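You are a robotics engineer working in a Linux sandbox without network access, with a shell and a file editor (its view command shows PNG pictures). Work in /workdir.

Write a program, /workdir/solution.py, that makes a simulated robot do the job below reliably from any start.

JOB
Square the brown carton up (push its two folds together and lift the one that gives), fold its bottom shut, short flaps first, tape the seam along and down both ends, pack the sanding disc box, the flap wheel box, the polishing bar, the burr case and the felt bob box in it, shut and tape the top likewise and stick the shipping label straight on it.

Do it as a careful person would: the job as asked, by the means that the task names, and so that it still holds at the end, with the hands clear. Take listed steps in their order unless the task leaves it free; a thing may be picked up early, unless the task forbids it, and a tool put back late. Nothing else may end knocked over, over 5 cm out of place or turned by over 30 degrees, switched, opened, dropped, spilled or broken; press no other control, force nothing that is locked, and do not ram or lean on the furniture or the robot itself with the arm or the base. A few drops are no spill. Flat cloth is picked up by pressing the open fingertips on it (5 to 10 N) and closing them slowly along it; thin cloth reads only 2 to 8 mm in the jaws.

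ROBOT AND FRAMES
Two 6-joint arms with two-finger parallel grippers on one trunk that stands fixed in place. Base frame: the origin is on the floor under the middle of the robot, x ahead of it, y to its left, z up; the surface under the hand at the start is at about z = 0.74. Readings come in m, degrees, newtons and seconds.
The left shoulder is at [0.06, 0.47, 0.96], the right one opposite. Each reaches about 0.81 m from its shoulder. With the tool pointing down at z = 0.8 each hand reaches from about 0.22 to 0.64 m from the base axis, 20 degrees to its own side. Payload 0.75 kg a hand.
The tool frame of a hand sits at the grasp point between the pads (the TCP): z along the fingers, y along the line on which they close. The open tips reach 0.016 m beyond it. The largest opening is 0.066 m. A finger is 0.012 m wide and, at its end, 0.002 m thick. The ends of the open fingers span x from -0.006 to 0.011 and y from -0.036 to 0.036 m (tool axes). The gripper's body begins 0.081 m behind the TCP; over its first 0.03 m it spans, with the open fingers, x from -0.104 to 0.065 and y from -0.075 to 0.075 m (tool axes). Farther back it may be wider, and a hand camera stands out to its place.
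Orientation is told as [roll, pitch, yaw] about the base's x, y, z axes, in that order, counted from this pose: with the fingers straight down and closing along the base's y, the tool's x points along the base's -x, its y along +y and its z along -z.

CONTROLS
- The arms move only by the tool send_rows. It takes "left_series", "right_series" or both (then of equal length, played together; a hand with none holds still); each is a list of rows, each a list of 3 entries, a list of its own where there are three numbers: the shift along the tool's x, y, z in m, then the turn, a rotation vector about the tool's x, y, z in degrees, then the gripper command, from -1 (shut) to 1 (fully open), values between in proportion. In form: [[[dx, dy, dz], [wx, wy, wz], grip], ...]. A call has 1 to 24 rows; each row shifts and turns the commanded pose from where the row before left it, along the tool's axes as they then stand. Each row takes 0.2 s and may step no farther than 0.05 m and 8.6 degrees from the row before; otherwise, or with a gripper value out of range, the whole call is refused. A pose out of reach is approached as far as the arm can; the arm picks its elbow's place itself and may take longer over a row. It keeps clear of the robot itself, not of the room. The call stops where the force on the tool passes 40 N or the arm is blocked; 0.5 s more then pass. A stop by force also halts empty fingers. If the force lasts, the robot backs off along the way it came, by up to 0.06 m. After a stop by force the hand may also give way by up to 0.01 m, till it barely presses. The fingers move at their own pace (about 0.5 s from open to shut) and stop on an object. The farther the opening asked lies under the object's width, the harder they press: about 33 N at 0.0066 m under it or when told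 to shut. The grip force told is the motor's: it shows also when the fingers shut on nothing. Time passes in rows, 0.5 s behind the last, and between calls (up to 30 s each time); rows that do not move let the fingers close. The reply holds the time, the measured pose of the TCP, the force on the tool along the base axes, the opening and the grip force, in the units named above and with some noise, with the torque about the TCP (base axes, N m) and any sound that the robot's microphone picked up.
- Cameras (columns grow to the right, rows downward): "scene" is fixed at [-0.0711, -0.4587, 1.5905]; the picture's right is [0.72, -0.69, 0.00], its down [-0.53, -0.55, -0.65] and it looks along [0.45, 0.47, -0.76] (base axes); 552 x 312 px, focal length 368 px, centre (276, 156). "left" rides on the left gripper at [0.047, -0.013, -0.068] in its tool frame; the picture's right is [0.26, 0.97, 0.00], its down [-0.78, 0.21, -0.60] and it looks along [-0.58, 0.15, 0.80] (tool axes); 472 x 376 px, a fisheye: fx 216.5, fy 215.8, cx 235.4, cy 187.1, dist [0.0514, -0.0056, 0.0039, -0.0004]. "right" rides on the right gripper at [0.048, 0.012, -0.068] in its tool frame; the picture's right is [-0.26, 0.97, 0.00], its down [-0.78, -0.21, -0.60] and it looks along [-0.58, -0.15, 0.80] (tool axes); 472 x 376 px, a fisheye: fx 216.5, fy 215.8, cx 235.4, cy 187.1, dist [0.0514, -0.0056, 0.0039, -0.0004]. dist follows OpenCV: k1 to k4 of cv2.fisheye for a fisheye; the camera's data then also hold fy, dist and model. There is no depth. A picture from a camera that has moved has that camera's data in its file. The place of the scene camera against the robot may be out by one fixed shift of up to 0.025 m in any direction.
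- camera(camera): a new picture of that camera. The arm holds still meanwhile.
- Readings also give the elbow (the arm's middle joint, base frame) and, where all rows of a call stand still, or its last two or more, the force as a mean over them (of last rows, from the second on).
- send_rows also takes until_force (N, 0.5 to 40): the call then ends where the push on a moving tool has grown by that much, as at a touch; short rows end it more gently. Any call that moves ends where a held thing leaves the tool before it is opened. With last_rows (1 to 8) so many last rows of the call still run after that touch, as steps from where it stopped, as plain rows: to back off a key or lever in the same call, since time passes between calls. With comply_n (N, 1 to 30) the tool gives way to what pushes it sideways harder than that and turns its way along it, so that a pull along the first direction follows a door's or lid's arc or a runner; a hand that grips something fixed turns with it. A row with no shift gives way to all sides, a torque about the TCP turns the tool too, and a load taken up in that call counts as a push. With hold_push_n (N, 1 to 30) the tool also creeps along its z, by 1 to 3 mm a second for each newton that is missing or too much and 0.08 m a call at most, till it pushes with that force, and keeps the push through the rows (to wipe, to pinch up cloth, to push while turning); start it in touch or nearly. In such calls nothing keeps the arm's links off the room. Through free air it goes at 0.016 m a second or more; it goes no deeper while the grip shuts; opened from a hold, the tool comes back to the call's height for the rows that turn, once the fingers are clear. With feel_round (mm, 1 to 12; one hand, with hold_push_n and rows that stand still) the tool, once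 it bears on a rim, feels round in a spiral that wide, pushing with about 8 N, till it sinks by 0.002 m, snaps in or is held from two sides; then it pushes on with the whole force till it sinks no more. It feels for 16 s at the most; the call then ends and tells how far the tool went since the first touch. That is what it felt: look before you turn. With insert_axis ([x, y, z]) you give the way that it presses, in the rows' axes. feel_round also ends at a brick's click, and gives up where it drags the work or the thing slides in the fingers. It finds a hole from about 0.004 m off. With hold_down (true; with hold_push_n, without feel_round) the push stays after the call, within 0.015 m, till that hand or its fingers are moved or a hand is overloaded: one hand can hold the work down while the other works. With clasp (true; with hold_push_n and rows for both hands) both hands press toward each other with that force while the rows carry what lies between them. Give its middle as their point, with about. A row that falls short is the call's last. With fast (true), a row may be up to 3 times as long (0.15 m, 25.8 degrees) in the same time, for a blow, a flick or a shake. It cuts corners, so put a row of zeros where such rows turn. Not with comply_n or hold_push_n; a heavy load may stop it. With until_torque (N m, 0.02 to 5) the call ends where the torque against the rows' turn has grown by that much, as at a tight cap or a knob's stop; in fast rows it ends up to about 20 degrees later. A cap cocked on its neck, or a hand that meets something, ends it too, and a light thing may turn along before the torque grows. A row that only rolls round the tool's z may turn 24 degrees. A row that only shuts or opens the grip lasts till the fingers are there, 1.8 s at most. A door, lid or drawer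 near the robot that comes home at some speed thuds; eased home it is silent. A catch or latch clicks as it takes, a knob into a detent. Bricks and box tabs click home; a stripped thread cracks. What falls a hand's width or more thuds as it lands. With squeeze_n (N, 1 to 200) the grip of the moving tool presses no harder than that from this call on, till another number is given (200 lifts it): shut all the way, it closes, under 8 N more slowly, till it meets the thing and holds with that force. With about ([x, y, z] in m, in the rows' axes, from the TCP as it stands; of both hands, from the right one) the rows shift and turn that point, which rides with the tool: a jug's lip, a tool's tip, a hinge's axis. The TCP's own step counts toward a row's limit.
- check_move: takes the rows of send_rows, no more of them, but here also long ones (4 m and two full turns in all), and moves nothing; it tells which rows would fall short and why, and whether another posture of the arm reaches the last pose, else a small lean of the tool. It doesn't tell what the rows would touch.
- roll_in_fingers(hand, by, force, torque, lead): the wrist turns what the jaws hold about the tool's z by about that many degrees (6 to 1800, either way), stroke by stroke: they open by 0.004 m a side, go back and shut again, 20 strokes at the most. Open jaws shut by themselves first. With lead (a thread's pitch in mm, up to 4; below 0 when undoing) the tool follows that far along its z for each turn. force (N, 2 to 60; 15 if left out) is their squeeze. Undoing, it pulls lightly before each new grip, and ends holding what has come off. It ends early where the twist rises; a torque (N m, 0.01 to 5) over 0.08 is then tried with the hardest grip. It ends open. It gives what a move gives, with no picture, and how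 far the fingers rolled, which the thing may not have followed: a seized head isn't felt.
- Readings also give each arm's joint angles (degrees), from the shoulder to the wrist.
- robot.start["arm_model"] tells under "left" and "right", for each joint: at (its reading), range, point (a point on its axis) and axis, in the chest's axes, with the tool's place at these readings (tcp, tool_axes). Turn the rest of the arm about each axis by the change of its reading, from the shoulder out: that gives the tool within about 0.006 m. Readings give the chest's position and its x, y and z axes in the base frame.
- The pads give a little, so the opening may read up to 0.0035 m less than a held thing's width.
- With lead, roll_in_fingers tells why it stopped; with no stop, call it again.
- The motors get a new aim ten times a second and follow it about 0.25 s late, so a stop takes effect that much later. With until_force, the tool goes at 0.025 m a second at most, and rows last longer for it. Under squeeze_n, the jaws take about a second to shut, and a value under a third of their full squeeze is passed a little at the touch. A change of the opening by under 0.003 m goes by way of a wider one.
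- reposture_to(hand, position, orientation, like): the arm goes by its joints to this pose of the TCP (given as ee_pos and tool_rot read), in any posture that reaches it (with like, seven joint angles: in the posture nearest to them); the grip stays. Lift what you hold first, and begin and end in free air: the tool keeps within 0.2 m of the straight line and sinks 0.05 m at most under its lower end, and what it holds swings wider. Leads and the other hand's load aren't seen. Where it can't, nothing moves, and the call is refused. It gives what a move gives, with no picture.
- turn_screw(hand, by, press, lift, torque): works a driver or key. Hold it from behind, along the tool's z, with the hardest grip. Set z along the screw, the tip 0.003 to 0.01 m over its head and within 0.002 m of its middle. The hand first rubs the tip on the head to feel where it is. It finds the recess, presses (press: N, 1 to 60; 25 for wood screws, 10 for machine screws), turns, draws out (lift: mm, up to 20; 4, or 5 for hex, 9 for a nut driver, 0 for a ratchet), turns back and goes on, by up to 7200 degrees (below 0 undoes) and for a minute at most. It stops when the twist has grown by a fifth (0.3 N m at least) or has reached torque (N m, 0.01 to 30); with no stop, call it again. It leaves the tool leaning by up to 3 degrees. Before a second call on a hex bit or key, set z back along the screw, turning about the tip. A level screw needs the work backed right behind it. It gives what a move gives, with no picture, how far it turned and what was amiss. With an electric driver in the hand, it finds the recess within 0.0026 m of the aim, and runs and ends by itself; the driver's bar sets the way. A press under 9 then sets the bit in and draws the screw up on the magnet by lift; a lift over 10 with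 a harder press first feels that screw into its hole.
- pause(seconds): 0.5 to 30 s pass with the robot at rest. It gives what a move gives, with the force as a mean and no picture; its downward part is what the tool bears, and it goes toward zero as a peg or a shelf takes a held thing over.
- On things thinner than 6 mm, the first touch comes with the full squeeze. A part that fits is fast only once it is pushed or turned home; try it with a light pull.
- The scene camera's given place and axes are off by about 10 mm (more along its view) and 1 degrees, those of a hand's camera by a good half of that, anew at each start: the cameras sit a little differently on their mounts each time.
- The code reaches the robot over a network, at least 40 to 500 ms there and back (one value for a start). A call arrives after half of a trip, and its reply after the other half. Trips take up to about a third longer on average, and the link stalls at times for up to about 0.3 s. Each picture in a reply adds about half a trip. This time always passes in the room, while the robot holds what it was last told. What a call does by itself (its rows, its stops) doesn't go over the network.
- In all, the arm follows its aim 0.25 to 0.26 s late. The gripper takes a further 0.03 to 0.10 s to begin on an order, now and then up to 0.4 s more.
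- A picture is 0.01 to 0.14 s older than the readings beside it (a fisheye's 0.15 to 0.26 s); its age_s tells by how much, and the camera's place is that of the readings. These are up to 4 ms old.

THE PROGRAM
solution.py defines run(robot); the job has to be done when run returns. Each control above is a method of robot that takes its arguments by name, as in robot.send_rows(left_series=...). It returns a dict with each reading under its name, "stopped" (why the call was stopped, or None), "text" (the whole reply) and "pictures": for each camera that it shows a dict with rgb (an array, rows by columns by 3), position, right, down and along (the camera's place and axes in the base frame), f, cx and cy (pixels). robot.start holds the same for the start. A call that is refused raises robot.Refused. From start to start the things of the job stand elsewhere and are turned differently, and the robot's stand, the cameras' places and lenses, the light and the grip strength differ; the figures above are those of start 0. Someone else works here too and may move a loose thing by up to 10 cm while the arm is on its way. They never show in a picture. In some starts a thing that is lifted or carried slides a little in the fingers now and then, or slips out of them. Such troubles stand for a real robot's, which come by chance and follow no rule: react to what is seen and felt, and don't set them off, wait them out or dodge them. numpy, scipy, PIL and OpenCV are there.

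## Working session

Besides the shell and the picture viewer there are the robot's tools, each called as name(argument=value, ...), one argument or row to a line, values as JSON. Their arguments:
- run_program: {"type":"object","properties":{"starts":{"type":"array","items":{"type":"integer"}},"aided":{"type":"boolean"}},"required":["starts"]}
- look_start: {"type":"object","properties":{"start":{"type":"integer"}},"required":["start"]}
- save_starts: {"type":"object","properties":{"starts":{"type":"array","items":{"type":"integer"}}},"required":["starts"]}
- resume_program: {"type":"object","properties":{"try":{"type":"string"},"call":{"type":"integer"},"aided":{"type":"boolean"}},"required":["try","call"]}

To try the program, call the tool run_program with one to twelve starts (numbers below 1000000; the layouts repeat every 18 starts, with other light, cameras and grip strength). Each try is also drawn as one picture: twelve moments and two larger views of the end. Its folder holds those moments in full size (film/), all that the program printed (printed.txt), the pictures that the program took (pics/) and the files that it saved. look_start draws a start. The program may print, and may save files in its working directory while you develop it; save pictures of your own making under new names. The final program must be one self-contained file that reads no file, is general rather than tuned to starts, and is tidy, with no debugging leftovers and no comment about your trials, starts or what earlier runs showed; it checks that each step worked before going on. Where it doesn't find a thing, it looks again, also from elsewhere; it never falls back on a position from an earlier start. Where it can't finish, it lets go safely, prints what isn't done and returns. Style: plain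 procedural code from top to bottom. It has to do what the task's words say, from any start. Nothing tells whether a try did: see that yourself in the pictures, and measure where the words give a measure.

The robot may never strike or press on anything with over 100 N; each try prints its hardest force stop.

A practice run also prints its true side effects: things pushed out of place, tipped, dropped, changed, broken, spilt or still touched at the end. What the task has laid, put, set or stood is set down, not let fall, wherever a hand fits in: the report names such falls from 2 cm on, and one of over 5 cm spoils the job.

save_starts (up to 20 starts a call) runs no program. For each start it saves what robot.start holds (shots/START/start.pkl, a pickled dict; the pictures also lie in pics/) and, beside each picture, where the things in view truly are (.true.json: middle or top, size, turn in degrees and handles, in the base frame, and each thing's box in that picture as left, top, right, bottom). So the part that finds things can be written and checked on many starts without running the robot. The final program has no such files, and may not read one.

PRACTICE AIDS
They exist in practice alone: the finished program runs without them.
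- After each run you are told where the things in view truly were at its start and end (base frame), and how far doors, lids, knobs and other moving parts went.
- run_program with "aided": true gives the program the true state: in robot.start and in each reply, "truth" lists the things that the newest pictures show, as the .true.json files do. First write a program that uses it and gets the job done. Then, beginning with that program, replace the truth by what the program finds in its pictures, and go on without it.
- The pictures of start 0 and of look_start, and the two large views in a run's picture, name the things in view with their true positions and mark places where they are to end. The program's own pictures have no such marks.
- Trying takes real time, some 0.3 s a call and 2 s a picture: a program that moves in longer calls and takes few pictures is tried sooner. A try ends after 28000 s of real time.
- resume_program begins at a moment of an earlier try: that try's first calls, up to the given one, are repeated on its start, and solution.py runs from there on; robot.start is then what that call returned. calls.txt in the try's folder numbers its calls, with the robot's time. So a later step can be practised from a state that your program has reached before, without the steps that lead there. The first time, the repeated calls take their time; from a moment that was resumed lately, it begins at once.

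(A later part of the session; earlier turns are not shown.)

```bash
cd /workdir; cat src/a_motion.py
```

```text
"""Makes up a flat carton, packs five things in it, tapes it shut and labels it.

Lengths are in metres and angles in degrees. A pose is a 4 x 4 matrix. The carton's own frame lies at its
middle: x along the seam, y across it, z out through the top.
"""
import itertools
import math
from contextlib import suppress
from functools import partial
from types import SimpleNamespace

import cv2
import numpy as np
from scipy import ndimage
from scipy.interpolate import interp1d
from scipy.optimize import differential_evolution
from scipy.spatial.transform import Rotation

S = SimpleNamespace()           # all that is known of the robot and the room during one run


class Trouble(Exception):
    """A step did not go as it should."""


# ---------------------------------------------------------------- geometry

EX, EY, UP = np.eye(3)
ZERO = np.zeros(3)
TABLE = 0.74


def vec(*values):
    return np.array(values, float)


def norm(v):
    return np.sqrt(np.sum(np.square(v), axis=-1))


def unit(v):
    return v / (norm(v)[..., None] + 1e-12)


def sin(angle):
    return np.sin(np.radians(angle))


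def cos(angle):
    return np.cos(np.radians(angle))


def atan(y, x):
    return np.degrees(np.arctan2(y, x))


def wrap(angle, period=360):
    return (angle + period / 2) % period - period / 2


def grid(xs, ys, zs):
    return np.array([(x, y, z) for x in xs for y in ys for z in zs], float)


def shifted(*offset):
    T = np.eye(4)
    T[:3, 3] = offset[0] if len(offset) == 1 else offset
    return T


def turned(axis, angle=1.0):
    T = np.eye(4)
    T[:3, :3] = cv2.Rodrigues(np.radians(axis * float(angle)))[0]
    return T


def spin(axis, angles):
    """Rotation matrices about the x, y or z axis (0, 1, 2) for an array of angles."""
    R = np.zeros(np.shape(angles) + (3, 3))
    i, j = (axis + 1) % 3, (axis + 2) % 3
    c, s = cos(angles), sin(angles)
    R[..., axis, axis], R[..., i, i], R[..., j, j], R[..., j, i], R[..., i, j] = 1, c, c, s, -s
    return R


def placed(x, y, yaw, z=TABLE):
    return shifted(x, y, z) @ turned(UP, yaw)


def pointing(azimuth, elevation, roll=0):
    """Tool axes for fingers that point along the azimuth and down by the elevation, unrolled with the camera below."""
    return turned(UP, azimuth) @ turned(EY, 90 + elevation) @ turned(UP, roll)


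def inverse(T):
    return np.linalg.inv(T)


def apply(T, points):
    return points @ T[:3, :3].T + T[:3, 3]


def rotation_of(T):
    return np.degrees(cv2.Rodrigues(T[:3, :3])[0].ravel())


def yaw_of(T):
    return atan(T[1, 0], T[0, 0])


def between(A, B, shares):
    """Poses at these shares of the straight way from A to B."""
    turn = rotation_of(A.T @ B)
    return [shifted((B[:3, 3] - A[:3, 3]) * t) @ A @ turned(turn, t) if t < 1 else B for t in shares]


def strides(poses, step, turn):
    """The number of steps that each leg of a run of poses needs."""
    A, B = np.asarray(poses[:-1]), np.asarray(poses[1:])
    angle = np.degrees(np.arccos(np.clip(((A * B)[:, :3, :3].sum((1, 2)) - 1) / 2, -1, 1)))
    return np.maximum(norm((B - A)[:, :3, 3]) / step, angle / turn)


def best_figures(cost, guess, lowest, highest, rounds):
    """Searches between the bounds for the figures with the least cost."""
    lowest, highest = vec(*lowest), vec(*highest)
    guess = np.clip(guess, lowest, highest)
    free = highest > lowest

    def full(shares):
        x = guess.copy()
        x[free] = lowest[free] + shares * (highest - lowest)[free]
        return x

    result = differential_evolution(lambda shares: cost(full(shares)), [(0, 1)] * free.sum(), maxiter=rounds, tol=0.002,
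                                    popsize=max(3, 24 // free.sum()), x0=(guess - lowest)[free] / (highest - lowest)[free],
                                    mutation=(0.4, 0.9), polish=False, seed=S.random)
    return full(result.x), result.fun


def good_figures(cost, guess, lowest, highest, standards):
    """Searches afresh and then closely round what it found, with a lower standard each time, until the cost meets it."""
    best, span = (guess, np.inf), np.subtract(highest, lowest) / 12
    for standard in standards:
        x, _ = best_figures(cost, guess, lowest, highest, 40)
        best = min(best, best_figures(cost, x, np.maximum(x - span, lowest), np.minimum(x + span, highest), 15),
                   key=lambda found: found[1])
        if best[1] < standard:
            break
    return best


# ---------------------------------------------------------------- the arms

HANDS = ('left', 'right')
OTHER = {'left': 'right', 'right': 'left'}
SIDE = {'left': -1, 'right': 1}
SHOULDER = {'left': vec(0.06, 0.47, 0.96), 'right': vec(0.06, -0.47, 0.96)}
JOINT_SIGN = {'left': vec(-1, 1, 1, -1, 1, -1), 'right': np.ones(6)}
UPPER_ARM, FOREARM, HAND_LENGTH, ELBOW_KINK = 0.3059, 0.3, 0.1997, 11.23
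LOWEST = vec(-120, -60, 28, -168, -100, -168)
HIGHEST = vec(120, 66, 165, 168, 108, 168)
EASE = vec(10, 5, 15, 10, 10, 10)               # a joint this far from its limit is at ease
STRAIGHT = 9                                    # a wrist that is bent less than this cannot follow a line
STIFFNESS = vec(160, 140, 180, 45, 100, 15)     # N m per radian that a joint lies off its aim
LADEN_REACH = 0.572                             # with the wrist farther out, the shoulder cannot raise the tape gun
OPEN = 0.066
TIP = 0.016


def links(Q, base):
    """Elbow, wrist and tool axes for joint angles Q."""
    waist = spin(2, Q[..., 0])
    fore = waist @ spin(1, Q[..., 1] + Q[..., 2])
    elbow = base + UPPER_ARM * (waist @ spin(1, Q[..., 1] + ELBOW_KINK))[..., 2]
    return elbow, elbow + FOREARM * fore[..., 2], fore @ spin(2, Q[..., 3]) @ spin(1, Q[..., 4]) @ spin(2, Q[..., 5])


def tool_pose(Q, base):
    _, wrist, R = links(Q, base)
    T = np.zeros(Q.shape[:-1] + (4, 4))
    T[..., :3, :3], T[..., :3, 3], T[..., 3, 3] = R, wrist + HAND_LENGTH * R[..., 2], 1
    return T


def joints_for(hand, T, wrist_side=1):
    """Joint angles for tool poses, with the wrist bent to that side. Out of reach, the elbow falls below its range."""
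    T = np.asarray(T)
    wrist = T[..., :3, 3] - HAND_LENGTH * T[..., :3, 2] - S.base[hand]
    reach = norm(wrist)
    bend = np.degrees(np.arccos(np.clip((reach ** 2 - UPPER_ARM ** 2 - FOREARM ** 2) / (2 * UPPER_ARM * FOREARM), -1, 1)))
    waist = atan(wrist[..., 1], wrist[..., 0])
    lift = atan(norm(wrist[..., :2]), wrist[..., 2]) - atan(FOREARM * sin(bend), UPPER_ARM + FOREARM * cos(bend))
    M = np.swapaxes(spin(2, waist) @ spin(1, lift + bend), -1, -2) @ T[..., :3, :3]
    short = 1000 * np.maximum(0, reach - UPPER_ARM - FOREARM)
    N = M * wrist_side
    return np.stack([waist, lift - ELBOW_KINK, bend + ELBOW_KINK - short, atan(N[..., 1, 2], N[..., 0, 2]),
                     wrist_side * atan(norm(M[..., :2, 2]), M[..., 2, 2]), atan(N[..., 2, 1], -N[..., 2, 0])], -1)


def joint_margins(Q):
    """How far a run of postures keeps from the limits, from a straight wrist and from jumps; 1 is ample."""
    return np.r_[np.minimum(Q - LOWEST, HIGHEST - Q).min(0) / EASE, (np.abs(Q[:, 4]).min() - STRAIGHT) / 10,
                 max(-1, (80 - np.abs(np.diff(Q, axis=0)).max(initial=0)) / 25)]


def tightness(margins):
    """Next to nothing for margins of 1 and more, UNFIT and more for any below 0."""
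    return np.where(margins > 0, np.exp(-2 * np.abs(margins)) + 3 * np.exp(-8 * np.abs(margins)), UNFIT * (1 - margins)).sum(-1)


def postures(hand, poses):
    """The easier of the two runs of postures that give these tool poses."""
    Q = joints_for(hand, poses)
    flipped = np.column_stack([Q[:, :3], wrap(Q[:, 3:] * [1, -1, 1] + [180, 0, 180])])
    return min(Q, flipped, key=lambda run: tightness(joint_margins(run)) + np.abs(run[0] - S.q[hand]).max() / 1000)


def jacobian(q, point):
    """Row i: how a point given in the tool's frame moves per radian of joint i."""
    elbow, wrist, R = links(q, ZERO)
    across = vec(-sin(q[0]), cos(q[0]), 0)
    axes = [UP, across, across, unit(wrist - elbow), R @ vec(sin(q[5]), cos(q[5]), 0), R[:, 2]]
    return np.cross(axes, wrist + R @ (point + HAND_LENGTH * UP) - [ZERO, ZERO, elbow, wrist, wrist, wrist])


def bearing(hand, point):
    return atan(point[1] - SHOULDER[hand][1], point[0] - SHOULDER[hand][0])


def readings(hand):
    return np.delete(S.last[hand + '_joint angles'], 2) * JOINT_SIGN[hand]


def measured_joints(hand):
    return readings(hand) + S.errors[hand][:6]


def measured(hand):
    return tool_pose(measured_joints(hand), S.base[hand])


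def meant(hand):
    return tool_pose(S.q[hand], S.base[hand])


def trailing(hand, q):
    """How far the joints stay behind their aims, from friction and the arm's weight."""
    _, wrist, R = links(q, ZERO)
    reach = (wrist + 0.1 * R[:, 2]) @ vec(cos(q[0]), sin(q[0]), 0)
    friction = vec(0.16, 0.37 + 1.7 * reach, 0.43, 0.15, 0.2, 0.1)
    return S.way[hand] * friction + vec(0, -0.25 - 2.4 * reach, -0.35, 0, 0, 0) + S.bias[hand]


def aim_for(hand, q, push):
    """The joint aims that hold the arm at q while it bears its load and pushes with that force."""
    load = S.load[hand]
    torque = jacobian(q, load.tip) @ push + jacobian(q, load.centre) @ UP * load.weight
    return q - S.errors[hand][:6] + trailing(hand, q) + np.degrees(torque / STIFFNESS)


def take_readings_as_aims():
    for hand in HANDS:
        S.aim[hand], S.q[hand] = readings(hand), measured_joints(hand)
        S.way[hand], S.push[hand] = np.zeros(6), ZERO


def reposture(hand, q):
    """In free air: goes to a posture close by. This also sets the commanded pose, from which the rows count."""
    aim = aim_for(hand, q, ZERO)
    T = tool_pose(aim, SHOULDER[hand])
    angles = Rotation.from_matrix((T @ turned(EY, 180))[:3, :3]).as_euler('xyz', degrees=True)
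    try:
        S.last = S.robot.reposture_to(hand=hand, position=T[:3, 3].tolist(), orientation=angles.tolist(),
                                      like=np.insert(aim * JOINT_SIGN[hand], 2, 0).tolist())
    except S.robot.Refused:
        return False
    S.aim[hand], S.q[hand] = aim, q
    if S.last['stopped'] or np.abs(readings(hand) - aim).max() > 15:
        take_readings_as_aims()
        return False
    return True


def play(rows, leeway=1.0, **options):
    """Runs the hands' equally long lists of (joint angles, push, opening), as long as the hands keep within the leeway."""
    aims = {hand: [np.r_[S.aim[hand], S.q[hand], S.opening[hand]]] for hand in rows}
    for moment in zip(*rows.values()):
        legs = {}
        for hand, (q, push, opening) in zip(rows, moment):
            S.way[hand], S.push[hand] = np.clip(S.way[hand] + (q - aims[hand][-1][6:12]) / 0.15, -1, 1), push
            legs[hand] = np.array([np.r_[aims[hand][-1][:12], opening], np.r_[aim_for(hand, q, push), q, opening]])
        count = int(max(strides(tool_pose(leg[:, :6], ZERO), 0.047, 8.2)[0] for leg in legs.values())) + 2
        for hand in rows:
            aims[hand] += list(np.linspace(*legs[hand], count)[1:])
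    for first in range(0, len(next(iter(aims.values()))) - 1, 24):
        series = {}
        for hand in rows:
            part = np.array(aims[hand][first:first + 25])
            poses = tool_pose(part[:, :6], ZERO)
            series[hand + '_series'] = [[D[:3, 3].tolist(), rotation_of(D).tolist(), float(min(1, 2 * opening / OPEN - 1))]
                                        for D, opening in zip(inverse(poses[:-1]) @ poses[1:], part[1:, 12])]
            S.aim[hand], S.q[hand], S.opening[hand] = part[-1, :6], part[-1, 6:12], part[-1, 12]
        S.last = S.robot.send_rows(**series, **options)
        S.rips += str(S.last.get('heard')).count('rip')
        if S.last['stopped'] or 'out of reach' in S.last['text']:
            take_readings_as_aims()
            raise Trouble('an arm was stopped on its way')
        if any(has_lost_load(hand) for hand in rows):
            raise Trouble('a thing has slipped out of the fingers')
        if max(norm(lag_of(hand)) for hand in rows) > leeway:
            raise Trouble('a hand has not met what it should')


def lag_of(hand):
    return (measured(hand) - meant(hand))[:3, 3]


def stay(hands, rows=1, **options):
    play({hand: [(S.q[hand], S.push[hand], S.opening[hand])] * rows for hand in hands}, **options)


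def set_jaws(hand, opening, **options):
    S.opening[hand] = opening
    stay([hand], 3, **options)
    return S.last[hand + '_grip_width']


def grip(hand, it, width, force):
    if abs(set_jaws(hand, 0, squeeze_n=force) - width) > 0.006:
        let_go(hand, min(OPEN, width + 0.025))
        raise Trouble('the fingers have missed the %s' % it.name)


def take_up(hand, it, load):
    S.load[hand] = load
    del S.blocks[it.name]


def let_go(hand, opening):
    S.load[hand] = load_of()
    set_jaws(hand, opening, squeeze_n=200)


def has_lost_load(hand):
    return S.load[hand].weight > 0 and S.last[hand + '_grip_width'] < 0.01


def wait(seconds):
    S.last = S.robot.pause(seconds=seconds)


def learn_lag(hands, gain=0.4):
    """In free air: takes what the joints still lack into their later aims."""
    for hand in hands:
        S.bias[hand] = S.bias[hand] + gain * np.clip(S.q[hand] - measured_joints(hand), -1, 1)


# ---------------------------------------------------------------- scripts
# A script is a list of beats. In a beat, hands go straight to an act each: a pose, an opening and a push.

def act(pose, opening=0.0, push=ZERO):
    return SimpleNamespace(pose=pose, opening=opening, push=push)


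def touch(point, axes, opening=0.0, push=ZERO, x=0.0025, y=0.0):
    """The act that has the spot (x, y) of the fingers' ends at the point."""
    return act(shifted(point) @ axes @ shifted(-x, -y, -TIP), opening, push)


def beat(step=0.03, rows=1, **acts):
    """The hands go no farther than step in a row of 0.2 s, and take at least so many rows."""
    return SimpleNamespace(step=step, rows=rows, acts=acts)


def both(act_of, *figures, step=0.03, rows=1):
    return beat(step, rows, **{hand: act_of(SIDE[hand], *figures) for hand in HANDS})


def set_at(T, script):
    return [beat(b.step, b.rows, **{hand: act(T @ a.pose, a.opening, T[:3, :3] @ a.push) for hand, a in b.acts.items()})
            for b in script]


def trace(script, rough=True):
    """For each hand of the first beat: its poses, pushes and openings, row by row or in rough steps."""
    now = script[0].acts
    rows = {hand: [(a.pose, a.push, a.opening)] for hand, a in now.items()}
    for b in script[1:]:
        then = {**now, **b.acts}
        step, turn, count = (0.06, 25, 1) if rough else (b.step, 7.5, b.rows)
        count = max(count, *(math.ceil(strides([now[hand].pose, a.pose], step, turn)[0] - 0.01) for hand, a in b.acts.items()))
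        shares = np.arange(1, count + 1) / count
        for hand, a in now.items():
            rows[hand] += [(T, a.push + (then[hand].push - a.push) * t, then[hand].opening)
                           for T, t in zip(between(a.pose, then[hand].pose, shares), shares)]
        now = then
    return {hand: [np.array(column) for column in zip(*rows[hand])] for hand in rows}


def perform(script, leeway=0.024, **options):
    """Plays a script on from where the hands are."""
    start = beat(**{hand: act(meant(hand), S.opening[hand], S.push[hand]) for b in script for hand in b.acts})
    rows = {}
    for hand, (poses, pushes, openings) in trace([start] + script, rough=False).items():
        Q = joints_for(hand, poses, np.sign(S.q[hand][4]))
        if np.abs(np.diff(Q, axis=0)).max() > 60 or (Q[1:] < LOWEST - 8).any() or (Q[1:] > HIGHEST + 4).any():
            raise Trouble('the %s arm cannot go straight to where it is needed' % hand)
        rows[hand] = list(zip(Q, pushes, openings))[1:]
    play(rows, leeway, **options)


def go_to_start(script):
    """Brings the hands round all obstacles to the first beat, in postures that suit the whole script."""
    for hand, a in script[0].acts.items():
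        S.opening[hand] = a.opening
    travel({hand: postures(hand, poses)[0] for hand, (poses, _, _) in trace(script).items()})


def go_open(poses):
    go_to_start([beat(**{hand: act(T, OPEN) for hand, T in poses.items()})])


def rest(*hands):
    go_open({hand: REST[hand] for hand in hands})


def carry_out(script, later=()):
    """Plays a script that later beats may follow. Its second beat is still in free air, and serves to correct the aims."""
    go_to_start([*script, *later])
    perform(script[1:2])
    learn_lag(script[1].acts, 0.7)
    if script[2:]:
        perform(script[2:])


# ---------------------------------------------------------------- keeping clear

FINGERS = np.vstack([grid(xs, [-y, y], [z]) for xs, y, z in (([-4, 8], 2, 16), ([-12, 12], 10, -4), ([-20, 0, 17], 17, -22),
                                                             ([-26, 0, 22], 23, -38), ([-32, 0, 27], 29, -55))]) / 1000
HAND_BODY = np.vstack([grid([-35, 15], [-75, -38, 0, 38, 75], [-77, -105]), grid([-104, -70], [-21, 21], [-83, -128]),
                       grid([60], [-28, 28], [-68, -90])]) / 1000
WRIST = grid([0], [0], [-0.135, -0.165])
ARM_RADIUS = 0.04
ROBOT_PARTS = [(shifted(0, 0, 0.6), vec(0.19, 0.7, 0.238)),
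               (shifted(0.05, 0.47, 0.9), vec(0.09, 0.08, 0.1)), (shifted(0.05, -0.47, 0.9), vec(0.09, 0.08, 0.1))]
BENCH_TOP = np.eye(4), vec(2, 2, TABLE)
SWEEP = vec(1, 1, 0.8, 0.4, 0.4, 0.25)          # roughly how far a degree of each joint moves the hand
UNFIT = 10                                      # the strain from which on a plan cannot be carried out
REST = {hand: shifted(0.32, -0.45 * SIDE[hand], 1.0) @ pointing(0, 90) for hand in HANDS}


def load_of(points=np.zeros((0, 3)), weight=0.0, centre=ZERO, tip=TIP * UP):
    """What a hand carries, in the tool's frame. Pushes act at the tip."""
    return SimpleNamespace(points=points, weight=weight, centre=centre, tip=tip)


def body(hand, Q, opening, load):
    """Points on the fingers, the hand and its load, and balls along the arm, with their radii."""
    elbow, wrist, R = links(Q, S.base[hand])
    tool = np.vstack([FINGERS, HAND_BODY, load.points, WRIST]) + HAND_LENGTH * UP
    kink = S.base[hand] + 0.3 * (spin(2, Q[:, 0]) @ spin(1, Q[:, 1]))[..., 2]
    arm = wrist[:, None] + (elbow - wrist)[:, None] * np.arange(7)[:, None] / 6
    centres = np.concatenate([wrist[:, None] + tool @ R.transpose(0, 2, 1), arm, kink[:, None]], axis=1)
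    centres[:, :len(FINGERS)] += np.sign(FINGERS[:, 1:2]) * (R[:, :, 1].T * opening / 2).T[:, None]
    return centres, np.repeat([0, ARM_RADIUS], [len(tool) - 2, 10])


def gaps(centres, radii, blocks):
    """For each set of balls and each block (pose, half sizes): the gap between them, or a lower bound if it is wide."""
    points, out = centres.reshape(-1, 3).T.copy(), np.full((len(centres), len(blocks)), 0.04)
    low, high = points.min(1) - 0.08, points.max(1) + 0.08
    for k, (T, half) in enumerate(blocks):
        if (np.abs(np.clip(T[:3, 3], low, high) - T[:3, 3]) <= np.abs(T[:3, :3]) @ half).all():
            d = np.abs(T[:3, :3].T @ (points - T[:3, 3:])) - half[:, None]
            distance = np.sqrt(np.square(np.maximum(d, 0)).sum(0)) + np.minimum(d.max(0), 0)
            out[:, k] = (distance.reshape(len(centres), -1) - radii).min(1)
    return out


def gap_between(left, right):
    (a, ra), (b, rb) = left, right
    squares = (a * a).sum(2)[:, :, None] + (b * b).sum(2)[:, None] - 2 * a @ b.transpose(0, 2, 1)
    return (np.sqrt(np.abs(squares)) - ra[:, None] - rb).min((1, 2)) - 0.01


def blocks_but(*names):
    return ROBOT_PARTS + [block for name, blocks in S.blocks.items() if name not in names for block in blocks]


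def strain(traces, blocks, T=np.eye(4), loads=None):
    """How near a traced script, set at T, comes to the joints' limits, the blocks, the table and the other arm."""
    margins, bodies = [], []
    for hand, (poses, _, openings) in traces.items():
        Q, load = postures(hand, T @ poses), (loads or {}).get(hand, load_of())
        bodies.append(body(hand, Q, openings, load))
        if load.weight > 2:
            margins.append((LADEN_REACH - norm(links(Q, ZERO)[1][:, :2]).max()) / 0.03)
        lowest = bodies[-1][0][:, len(FINGERS):len(FINGERS) + len(HAND_BODY), 2].min()
        margins += [*joint_margins(Q), (lowest - TABLE - 0.003) / 0.006, *((gaps(*bodies[-1], blocks).min(0) - 0.002) / 0.012)]
    if len(bodies) == 2:
        margins.append(gap_between(*bodies).min() / 0.012)
    return tightness(np.array(margins))


def easiest(script_of, choices, awkwardness, blocks):
    """Of the scripts for all choices of figures, the one with the least strain and awkwardness, and that sum."""
    least, best = np.inf, None
    for figures in sorted(itertools.product(*choices), key=lambda figures: np.abs(figures) @ awkwardness):
        cost = np.abs(figures) @ awkwardness
        if cost < least:
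            script = script_of(*figures)
            cost += strain(trace(script), blocks)
            if cost < least:
                least, best = cost, script
    return least, best


def way_round(start, goal):
    """Postures of both arms to pass on the way from start to goal, so that they touch nothing."""
    blocks, moving = blocks_but() + [BENCH_TOP], (start != goal).any(1)[:, None]

    def lack(way):
        Q = np.concatenate([np.linspace(a, b, 4 + int(np.abs((b - a) * SWEEP).max() / 2.5)) for a, b in zip(way, way[1:])])
        bodies = [body(hand, Q[:, i], S.opening[hand], S.load[hand]) for i, hand in enumerate(HANDS)]
        room = np.column_stack([gaps(*bodies[i], blocks) for i in np.flatnonzero(moving)] + [gap_between(*bodies) - 0.015])
        gone = np.r_[0, np.abs(np.diff(Q, axis=0) * SWEEP).max((1, 2)).cumsum()][:, None] * 0.001
        return (np.minimum(0.025, np.minimum(room[0] + gone, room[-1] + gone[-1] - gone) - 0.005) - room).max()

    best = lack([start, goal]), [start, goal]
    for k in range(500):
        if best[0] <= 0:
            break
        if k > 100 and k % 2 and len(best[1]) > 2:
            middle = [q + S.random.normal(size=q.shape) * 4 / SWEEP * moving for q in best[1][1:-1]]
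        else:
            shares = [S.random.uniform(*span, (2, 1)) for span in ([(0, 1)] if k % 3 else [(0, 0.4), (0.6, 1)])]
            middle = [start + (goal - start) * t + moving * min(1.6, 0.3 + k / 60)
                      * (S.random.normal(size=start.shape) * [12, 10, 14, 10, 12, 10] - [0, 20, 0, 0, 0, 0]) for t in shares]
        way = [start] + [np.where(moving, np.clip(q, LOWEST + 8, HIGHEST - 3), q) for q in middle] + [goal]
        best = min(best, (lack(way), way), key=lambda tried: tried[0])
    if best[0] > 0.02:
        raise Trouble('there is no free way for the arms')
    return best[1]


def travel(goals):
    """Takes arms through free air to a posture each, easing off at the start and the end."""
    goals = {hand: q for hand, q in goals.items() if np.abs(q - S.q[hand]).max() > 0.3}
    if not goals:
        return stay(HANDS, 2)
    start = np.array([S.q[hand] for hand in HANDS])
    way, times = np.array(way_round(start, np.array([goals.get(hand, S.q[hand]) for hand in HANDS]))), [0]
    for a, b in zip(way, way[1:]):
        poses = tool_pose(np.linspace(a, b, 11), ZERO)
        rows = max(np.abs(b - a).max() / 12, *(10 * strides(poses[:, i], 0.044, 7.6).max() for i in (0, 1)))
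        times.append(times[-1] + 0.01 + rows * (1 + max(S.load[hand].weight for hand in goals) / 8))
    pace = np.r_[0, np.convolve(np.ones(math.ceil(times[-1])), [1, 2, 2, 1, 0]).cumsum()]
    path = interp1d(np.divide(times, times[-1]), way, axis=0)(pace / pace[-1])
    sides = np.where(path[..., 4] < 0, -1, 1)
    path[1:-2, :, 4] = (sides * np.maximum(np.abs(path[..., 4]), 7))[1:-2]
    for part in np.split(path, np.flatnonzero(np.diff(sides, axis=0).any(1)) + 1):
        for i, hand in enumerate(HANDS):
            if part[0, i, 4] * S.q[hand][4] < 0 and not reposture(hand, part[0, i]):
                raise Trouble('the %s wrist does not bend the other way' % hand)
        play({hand: [(q, ZERO, S.opening[hand]) for q in part[:, i]] for i, hand in enumerate(HANDS) if hand in goals})
    learn_lag(goals)


def wall_at(y):
    return shifted(0, y + 1, 0), vec(2, 1, 3)


def begin(robot):
    S.robot, S.last, S.random = robot, robot.start, np.random.default_rng(0)
    S.base, S.packed, S.gun_home, S.rips = dict(SHOULDER), [], None, 0
    S.q, S.aim, S.way, S.push, S.mount, S.lens, S.gain, S.fingers, S.pose = ({} for _ in range(9))
    S.errors = {hand: np.zeros(15) for hand in HANDS}
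    S.bias = {hand: np.zeros(6) for hand in HANDS}
    S.opening = {hand: OPEN for hand in HANDS}
    S.load = {hand: load_of() for hand in HANDS}
    S.blocks = {'unseen': [(shifted(0, 0, TABLE), vec(2, 2, 0.09)), (shifted(1, 0, TABLE), vec(0.4, 2, 0.28))],
                'wall': [wall_at(0.58)]}
    take_readings_as_aims()
```

```bash
cd /workdir; cat src/d_carton.py
```

```text
# ---------------------------------------------------------------- squaring up

def carton_points(box):
    """Points along the edges of the walls and flaps, in the carton's upright frame."""
    spots = grid([-1, -0.5, 0, 0.5, 1], [1], [-1, 1])
    return apply(inverse(level_frame(box)), np.vstack([apply(T, spots * half) for T, half in carton_blocks(box)]))


def crowding(points, blocks, least=0.004):
    return tightness((gaps(points[None], 0, blocks)[0] - least) / 0.012)


def squaring(opened, style, floors=(0, 0)):
    """Raises the right fold against the left hand, then bends the tube well past square so that it stays open.

    The frame lies on the table under the left fold; opened is the angle that the short walls have at the start.
    A fold gives only if it is pushed right on its crease, so the fingertips first feel for the table: floors.
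    """
    def left(x, z, tilt, push=ZERO):
        return touch(vec(x, 0, floors[0] + z), pointing(skew, 90 - tilt, left_roll), 0, push)

    def right(angle, x=0.0, z=0.0, tilt=15, push=ZERO, finger=1):
        fold = 2 * vec(HALF_LENGTH + HALF_WIDTH * cos(angle), 0, HALF_WIDTH * sin(angle)) + [-0.006, 0, floors[1] + 0.004]
        axes = turned(EX, 15 * (finger < 0)) @ pointing(180, 90 - tilt, right_roll)
        return touch(fold + [x, 0, z], axes, OPEN, push, y=-finger * sin(right_roll) * OPEN / 2)

    def tilt(angle):
        return np.interp(angle, [60, 65, 85, 98], [first_tilt, first_tilt + 3, 46, 50])

    def squeeze(angle, step, rows=1):
        force = np.interp(angle, [7, 12, 25, 40, 60], [16, 14, 8, 4, 2]) * EX
        return beat(step, rows, left=left(-0.006, 0, tilt(angle), force - 2 * UP), right=right(angle, push=-force))

    first_tilt, skew, left_roll, right_roll = *style[:2], *np.copysign(90, style[2:])
    room, low = max(0, 0.11 * cos(opened) - 0.01), -0.0102 * (opened < 4)
    feeling = [beat(step, left=left(-0.006, z, tilt(opened), -force * UP), right=right(opened, 0.014, low + z, push=-force * UP))
               for z, step, force in ((0.09, 0, 0), (0.013, 0.015, 0), (0, 0.003, 2))]
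    lifting = [beat(0.003, left=left(-0.006, 0, tilt(opened)), right=right(opened, 0.011)),
               beat(0.003, right=right(opened)), squeeze(opened, 0.004, 4),
               *(squeeze(angle, 0.002 + angle / 5000) for angle in (7, 12, 25) if angle > opened)]
    bending = [*(squeeze(angle, 0.01) for angle in (40, 50, 60) if angle > opened),
               beat(0.003, left=left(-0.006, 0.008, tilt(opened) + 2, 2 * EX)),
               *(beat(0.012, left=left(room - 0.006, 0.01, tilt(angle), 2 * EX), right=right(angle, room, z, push=-2 * EX))
                 for angle, z in ((65, -0.003), (85, -0.007), (98, -0.012)) if angle > opened),
               beat(0.003, right=right(98, room, -0.018, 10, -2 * EX)),
               beat(left=left(room - 0.05, 0.06, 46)), beat(left=left(room - 0.18, 0.17, 36)),
               *(beat(0.008, right=right(angle, room - 0.065, 0.001, 0, -force * UP, -1))
                 for angle, force in ((110, 5), (120, 5), (130, 6), (136, 8)))]
    leaving = [beat(0.01, right=right(angle, room - 0.06, z, 0, finger=-1))
               for angle, z in ((130, 0.004), (115, 0.006), (100, 0.011), (90, 0.036))]
    return feeling, lifting, bending, leaving


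def dragging(start, goal, style):
    """Two fingertips press on the flat carton and draw it along."""
    def finger(side, share, z, force):
        hand = HANDS[side > 0]
        along, across, elevation = style[3:] if side > 0 else style[:3]
        point = apply(placed(*(start + (goal - start) * share)), vec(side * along, across, z))
        return touch(point, pointing(bearing(hand, point), elevation), 0, -force * UP, x=0.0085)

    return [both(finger, 0, 0.08, 0), both(finger, 0, 0.025, 0, step=0.015), both(finger, 0, 0.007, 0, step=0.004),
            both(finger, 0, 0.006, 5, rows=2), both(finger, 0.5, 0.006, 5, step=0.006), both(finger, 1, 0.006, 5, step=0.006),
            both(finger, 1, 0.02, 0, step=0.005), both(finger, 1, 0.08, 0)]


def open_carton():
    """Squares the carton up, or first draws it to where both folds can be got at."""
    box, blocks, opened = S.box, blocks_but('carton'), 90 - S.box[SHEAR]
    swept = grid(np.linspace(-0.185, 0.185, 15), np.linspace(-0.124, 0.124, 11), [0.025])

    def fold_frame(x):
        return placed(*x[:3]) @ shifted(-HALF_LENGTH - HALF_WIDTH * cos(opened), x[3], 0)

    def cost(x):
        return (strain(trace(sum(squaring(opened, x[4:])[:3], [])), blocks, fold_frame(x))
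                + crowding(apply(placed(*x[:3]), swept), blocks, 0) + tightness(vec(x[0] - S.edge - 0.06) / 0.02)
                + norm((x - plain) * [4, 4, 0.01, 5, 0.01, 0.01, 0, 0]))

    def scripts(floors=(0, 0)):
        return [set_at(fold_frame(here), part) for part in squaring(opened, here[4:], floors)]

    def span():
        return norm((measured('right') - measured('left'))[:2, 3])

    plain, lowest, highest = np.r_[box[:3], 0, 33, 0, 1, 1], [-0.038, 27, -30, -1, -1], [0.038, 35, 30, 1, 1]
    here, here_cost = best_figures(cost, plain, [*box[:3], *lowest], [*box[:3], *highest], 15)
    if opened < 8 and here_cost > 2.5 + 4 * S.drags:
        there, there_cost = good_figures(cost, here, [0.3, -0.08, -120, *lowest], [0.56, 0.16, -60, *highest], (1.5, 2, 2.5, 3))
        if there_cost < here_cost - 0.5:
            style, _ = best_figures(lambda y: strain(trace(dragging(box[:3], there[:3], y)), blocks) + norm(y[1::3]) * 8,
                                    [0.1, 0, 80] * 2, [0.07, -0.03, 65] * 2, [0.14, 0.03, 85] * 2, 6)
            S.drags += 1
            return work(dragging(box[:3], there[:3], style), changed(box, slice(3), there[:3]))
    go_to_start(sum(scripts(), []))
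    if review([take_view(hand) for hand in HANDS]):
        return
    middle = apply(placed(*box[:3]), 0.025 * cos(opened) * EX)
    work(scripts()[0], changed(box, [0, 1, SHEAR], [middle[0], middle[1], 0]), sum(scripts()[1:], []))
    felt = lag_of('left')[2] + 0.0005, lag_of('right')[2] - 0.0015
    _, lifting, bending, leaving = scripts(np.clip(felt, [0, -0.003], 0.003))
    perform(lifting[:1])
    learn_lag(['right'], 1)
    perform(lifting[1:3])
    before = span()
    perform(lifting[2:])
    if opened < 8 and before - span() < 0.009:
        perform(lifting[::-1])
        raise Trouble('the folds do not give')
    perform(bending)
    wait(20 if opened < 60 else 10)
    perform(leaving)


# ---------------------------------------------------------------- turning and shifting the carton

def tipped(box):
    """The carton after a quarter turn that takes its top away from the robot."""
    upper, lower = (np.full(4, 90.0 * (box[end].mean() > 45)) for end in (UPPER, LOWER))
    return np.r_[box[:3], 0, upper, lower, 0] if box[ROLL] else np.r_[box[:3], 0, lower, upper, 90]


def carton_way(box, goal):
    """The poses through which the carton's upright frame is taken to the goal: first along the bench, then over."""
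    before, after = (level_frame(b)[2, 3] - TABLE for b in (box, goal))
    way = [placed(*(box + (goal - box) * t)[:3], TABLE + before) for t in np.linspace(0, 1, 2 + int(abs(goal[2] - box[2]) / 10))]
    return way + [placed(*goal[:3], TABLE + before * cos(tip) + after * sin(tip)) @ turned(EX, -tip)
                  for tip in range(15, 91, 15) if box[ROLL] != goal[ROLL]]


def clasping(way, lift, force, opening, style):
    """Both hands press on the end walls and take the carton along its way.

    The carton can swing between the fingertips, so they press on it above the middle of the side that is to be up.
    """
    up = way[-1][2, :3]

    def hand(side, T, rise, gap, push):
        cone, lean = style[2:4] if side > 0 else style[:2]
        axes = turned(EX, atan(-up[1], up[2]) / 2 - lean) @ pointing(90 + 90 * side, cone)
        pose = touch(side * (HALF_LENGTH + BOARD + gap) * EX + style[4] * up, axes, x=-0.0035).pose
        return act(shifted(0, 0, rise) @ T @ pose, opening, -side * push * T[:3, 0])

    return [both(hand, way[0], 0.07, 0.028, 0), both(hand, way[0], 0, 0.014, 0, step=0.018), both(hand, way[0], 0, 0, 0, step=0.004),
            both(hand, way[0], 0, -0.002, force, rows=3), *(both(hand, T, lift, -0.002, force, step=0.01, rows=2) for T in way),
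            both(hand, way[-1], -0.001, -0.002, force, step=0.003), both(hand, way[-1], 0, 0.008, 0, step=0.003),
            both(hand, way[-1], 0.07, 0.028, 0, step=0.018)]


def job(*scripts, **loads):
    """A piece of work on the carton: for a place of the carton, it gives the strain of each of the ways to do it."""
    ways = [trace(script) for script in scripts]
    return lambda station: [strain(traces, blocks_but('carton'), station, loads) for traces in ways]


def move_carton(goal, jobs):
    """Brings the carton, shaped like goal, to the place that suits the next jobs best."""
    box, blocks, points, walls = S.box, blocks_but('carton'), carton_points(S.box), carton_blocks(S.box)
    if box[ROLL] == goal[ROLL]:
        manner, heights = (0.002, 7, 0.05) if S.packed else (0.008, 5, 0.05), (0.004, 0.028)
    elif goal[ROLL]:
        manner, heights = (0.012, 7, 0.012), (0.035, 0.055)
    else:
        manner, heights = (0.012, 5, 0.012), (0.025, 0.029)

    def cost(x):
        way = carton_way(box, changed(goal, slice(3), x[:3]))
        script = clasping(way, *manner, x[3:])
        hands = np.vstack([apply(a.pose, HAND_BODY) for a in script[2].acts.values()])
        return (strain(trace(script), blocks) + crowding(hands, walls, 0)
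                + crowding(np.vstack([apply(T, points) for T in way[1:]]), blocks) + tightness(vec(x[0] - S.edge - 0.055) / 0.03)
                + sum(min(task(placed(*x[:3], way[-1][2, 3]))) for task in jobs))

    x, least = good_figures(cost, [*box[:3], 42, 0, 42, 0, 0], [0.31, -0.1, -110, 30, -40, 30, -40, heights[0]],
                            [0.52, 0.14, -12, 65, 30, 65, 30, heights[1]], (3, 5, UNFIT, UNFIT))
    if least > 3 * UNFIT:
        raise Trouble('there is no place for the carton at which the work can go on')
    goal = changed(goal, [0, 1, 2, SHEAR], [*x[:3], 0])
    work(clasping(carton_way(box, goal), *manner, x[3:]), goal)


def tip_carton(*jobs):
    goal = tipped(S.box)
    work_until(lambda: S.box[ROLL] == goal[ROLL], move_carton, goal, jobs)


def shift_carton(*jobs):
    def worst():
        return max(min(task(level_frame(S.box))) for task in jobs)

    if worst() > 3:
        work_until(lambda: worst() < 2 * UNFIT, lambda: move_carton(S.box, jobs))


# ---------------------------------------------------------------- flaps

def on_flap(wall, angle, radius, off=0.003):
    """A spot on an upper flap, off outside its inner face, and the direction that folds the flap in."""
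    T = wall_frames(0)[wall] @ shifted(0, 0, SHORT_HINGE if wall < 2 else LONG_HINGE) @ turned(EX, angle)
    return apply(T, vec(0, off, radius)), -T[:3, 1]


def short_folding():
    """Both short flaps are bent far in, as they spring back."""
    def hand(side, angle, elevation, radius, force):
        spot, inward = on_flap(int(side < 0), angle, radius)
        return touch(spot, pointing(90 + 90 * side, elevation), 0.045, force * inward, x=-0.0035 if angle < elevation else 0.0085)

    stages = [(0, 30, 0.046, 0), (20, 33, 0.046, 3), (45, 35, 0.04, 4), (70, 35, 0.038, 4), (90, 38, 0.034, 5),
              (105, 46, 0.03, 6), (118, 52, 0.028, 7), (131, 53, 0.028, 8)]
    return ([both(hand, -40, 30, 0.07, 0), both(hand, -20, 30, 0.046, 0, step=0.01), *(both(hand, *s, step=0.004) for s in stages)],
            [both(hand, 90, 50, 0.032, 0, step=0.005), both(hand, 45, 45, 0.05, 0, step=0.01), both(hand, -30, 40, 0.1, 0)])


def spreading():
    """Both long flaps are bent outward, to let the hands in."""
    def hand(side, angle, radius, force):
        spot, inward = on_flap(2 + (side > 0), angle, radius, -0.003)
        return touch(spot, turned(EX, side * (angle + 20) * 0.3) @ pointing(90 + 90 * side, 60), 0, -force * inward, x=0.0085)

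    return ([both(hand, 8, 0.11, 0), both(hand, 15, 0.058, 0, step=0.012),
             *(both(hand, angle, 0.058, 4, step=0.005) for angle in (-10, -30, -55, -78))],
            [both(hand, angle, radius, 0, step=0.012) for angle, radius in ((-50, 0.058), (-20, 0.06), (-5, 0.12))])


def long_folding(lean, skew, near_done=False, far_done=False):
    """The left fingers spread between the short flaps and take them down, while the right hand folds the near long flap.

    The right hand then straddles the carton's edge, so that the carton cannot slide when the left folds the far one.
    """
    def wedge(x, z, opening=0.04):
        return touch(vec(x, 0.027, z), pointing(90, 90), opening)

    def near(angle, force=0, off=ZERO):
        spot, inward = on_flap(3, angle, max(0.046, 0.054 - angle / 4000))
        return touch(spot + off, pointing(90, 48, -90) @ turned(EY, lean), OPEN, force * inward, y=-0.034)

    def far(angle, force=0, off=ZERO):
        spot, inward = on_flap(2, angle, 0.056)
        return touch(spot + off, turned(EX, -10) @ pointing(skew, 25 + angle / 6), 0, force * inward, x=0.0085)

    beside = near(0, 0, vec(0, -0.065, -0.01))
    wedging = [beat(left=wedge(-0.14, 0.1), right=beside), beat(0.02, left=wedge(0, 0.075)), beat(0.006, left=wedge(0, 0.048)),
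               beat(rows=5, left=wedge(0, 0.048, 0.061)), beat(0.004, left=wedge(0, 0.034, 0.061))]
    leaving = [beat(rows=3, left=wedge(0, 0.034)), beat(0.012, left=wedge(0, 0.08)), beat(left=wedge(-0.13, 0.12))]
    nearer = [*(beat(0.005, right=near(angle, 4)) for angle in (0, 20, 45, 70, 90)), beat(rows=2, right=near(90, 10))]
    farther = [beat(left=far(0, 0, vec(-0.05, 0.06, 0.05))), beat(0.02, left=far(0, 0, vec(0, 0.06, -0.012))),
               *(beat(0.005, left=far(angle, 4)) for angle in (0, 20, 45, 70, 90)), beat(rows=2, left=far(90, 8))]
    if near_done or far_done:
        folding = [beat(right=beside, **farther[0].acts), farther[1], *(nearer + farther[2:] if near_done else farther[2:] + nearer)]
    else:
        folding = wedging + nearer + leaving + farther
    return folding, [beat(0.008, left=far(60), right=near(60)),
                     beat(0.02, left=far(30, 0, vec(0, 0.03, 0.04)), right=near(30, 0, vec(0, -0.04, 0.04)))]


SHORT_FOLDING, SPREADING = [short_folding()], [spreading()]


def long_foldings(*done):
    return [long_folding(0, 0, *done), long_folding(-25, 15, *done)]


def folding_job(ways):
    return job(*(folding for folding, _ in ways))


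def bend(ways, seconds, flaps, angle):
    """Plays the easiest of some folding scripts on the carton and holds its end, so that the creases set."""
    shift_carton(folding_job(ways))
    scripts = ways[np.argmin(folding_job(ways)(level_frame(S.box)))]
    folding, leaving = (set_at(level_frame(S.box), script) for script in scripts)
    work(folding, changed(S.box, flaps, angle), leaving)
    wait(seconds)
    perform(leaving)


def fold_short_flaps():
    work_until(lambda: S.box[SHORT].min() > 55, bend, SHORT_FOLDING, 12, SHORT, 81)


def spread_long_flaps():
    work_until(lambda: S.box[LONG].max() < -22, bend, SPREADING, 0.5, LONG, -37)


def fold_long_flaps():
    work_until(lambda: S.box[LONG].min() > 42, lambda: bend(long_foldings(*S.box[LONG][::-1] > 30), 12, LONG, 55))
```

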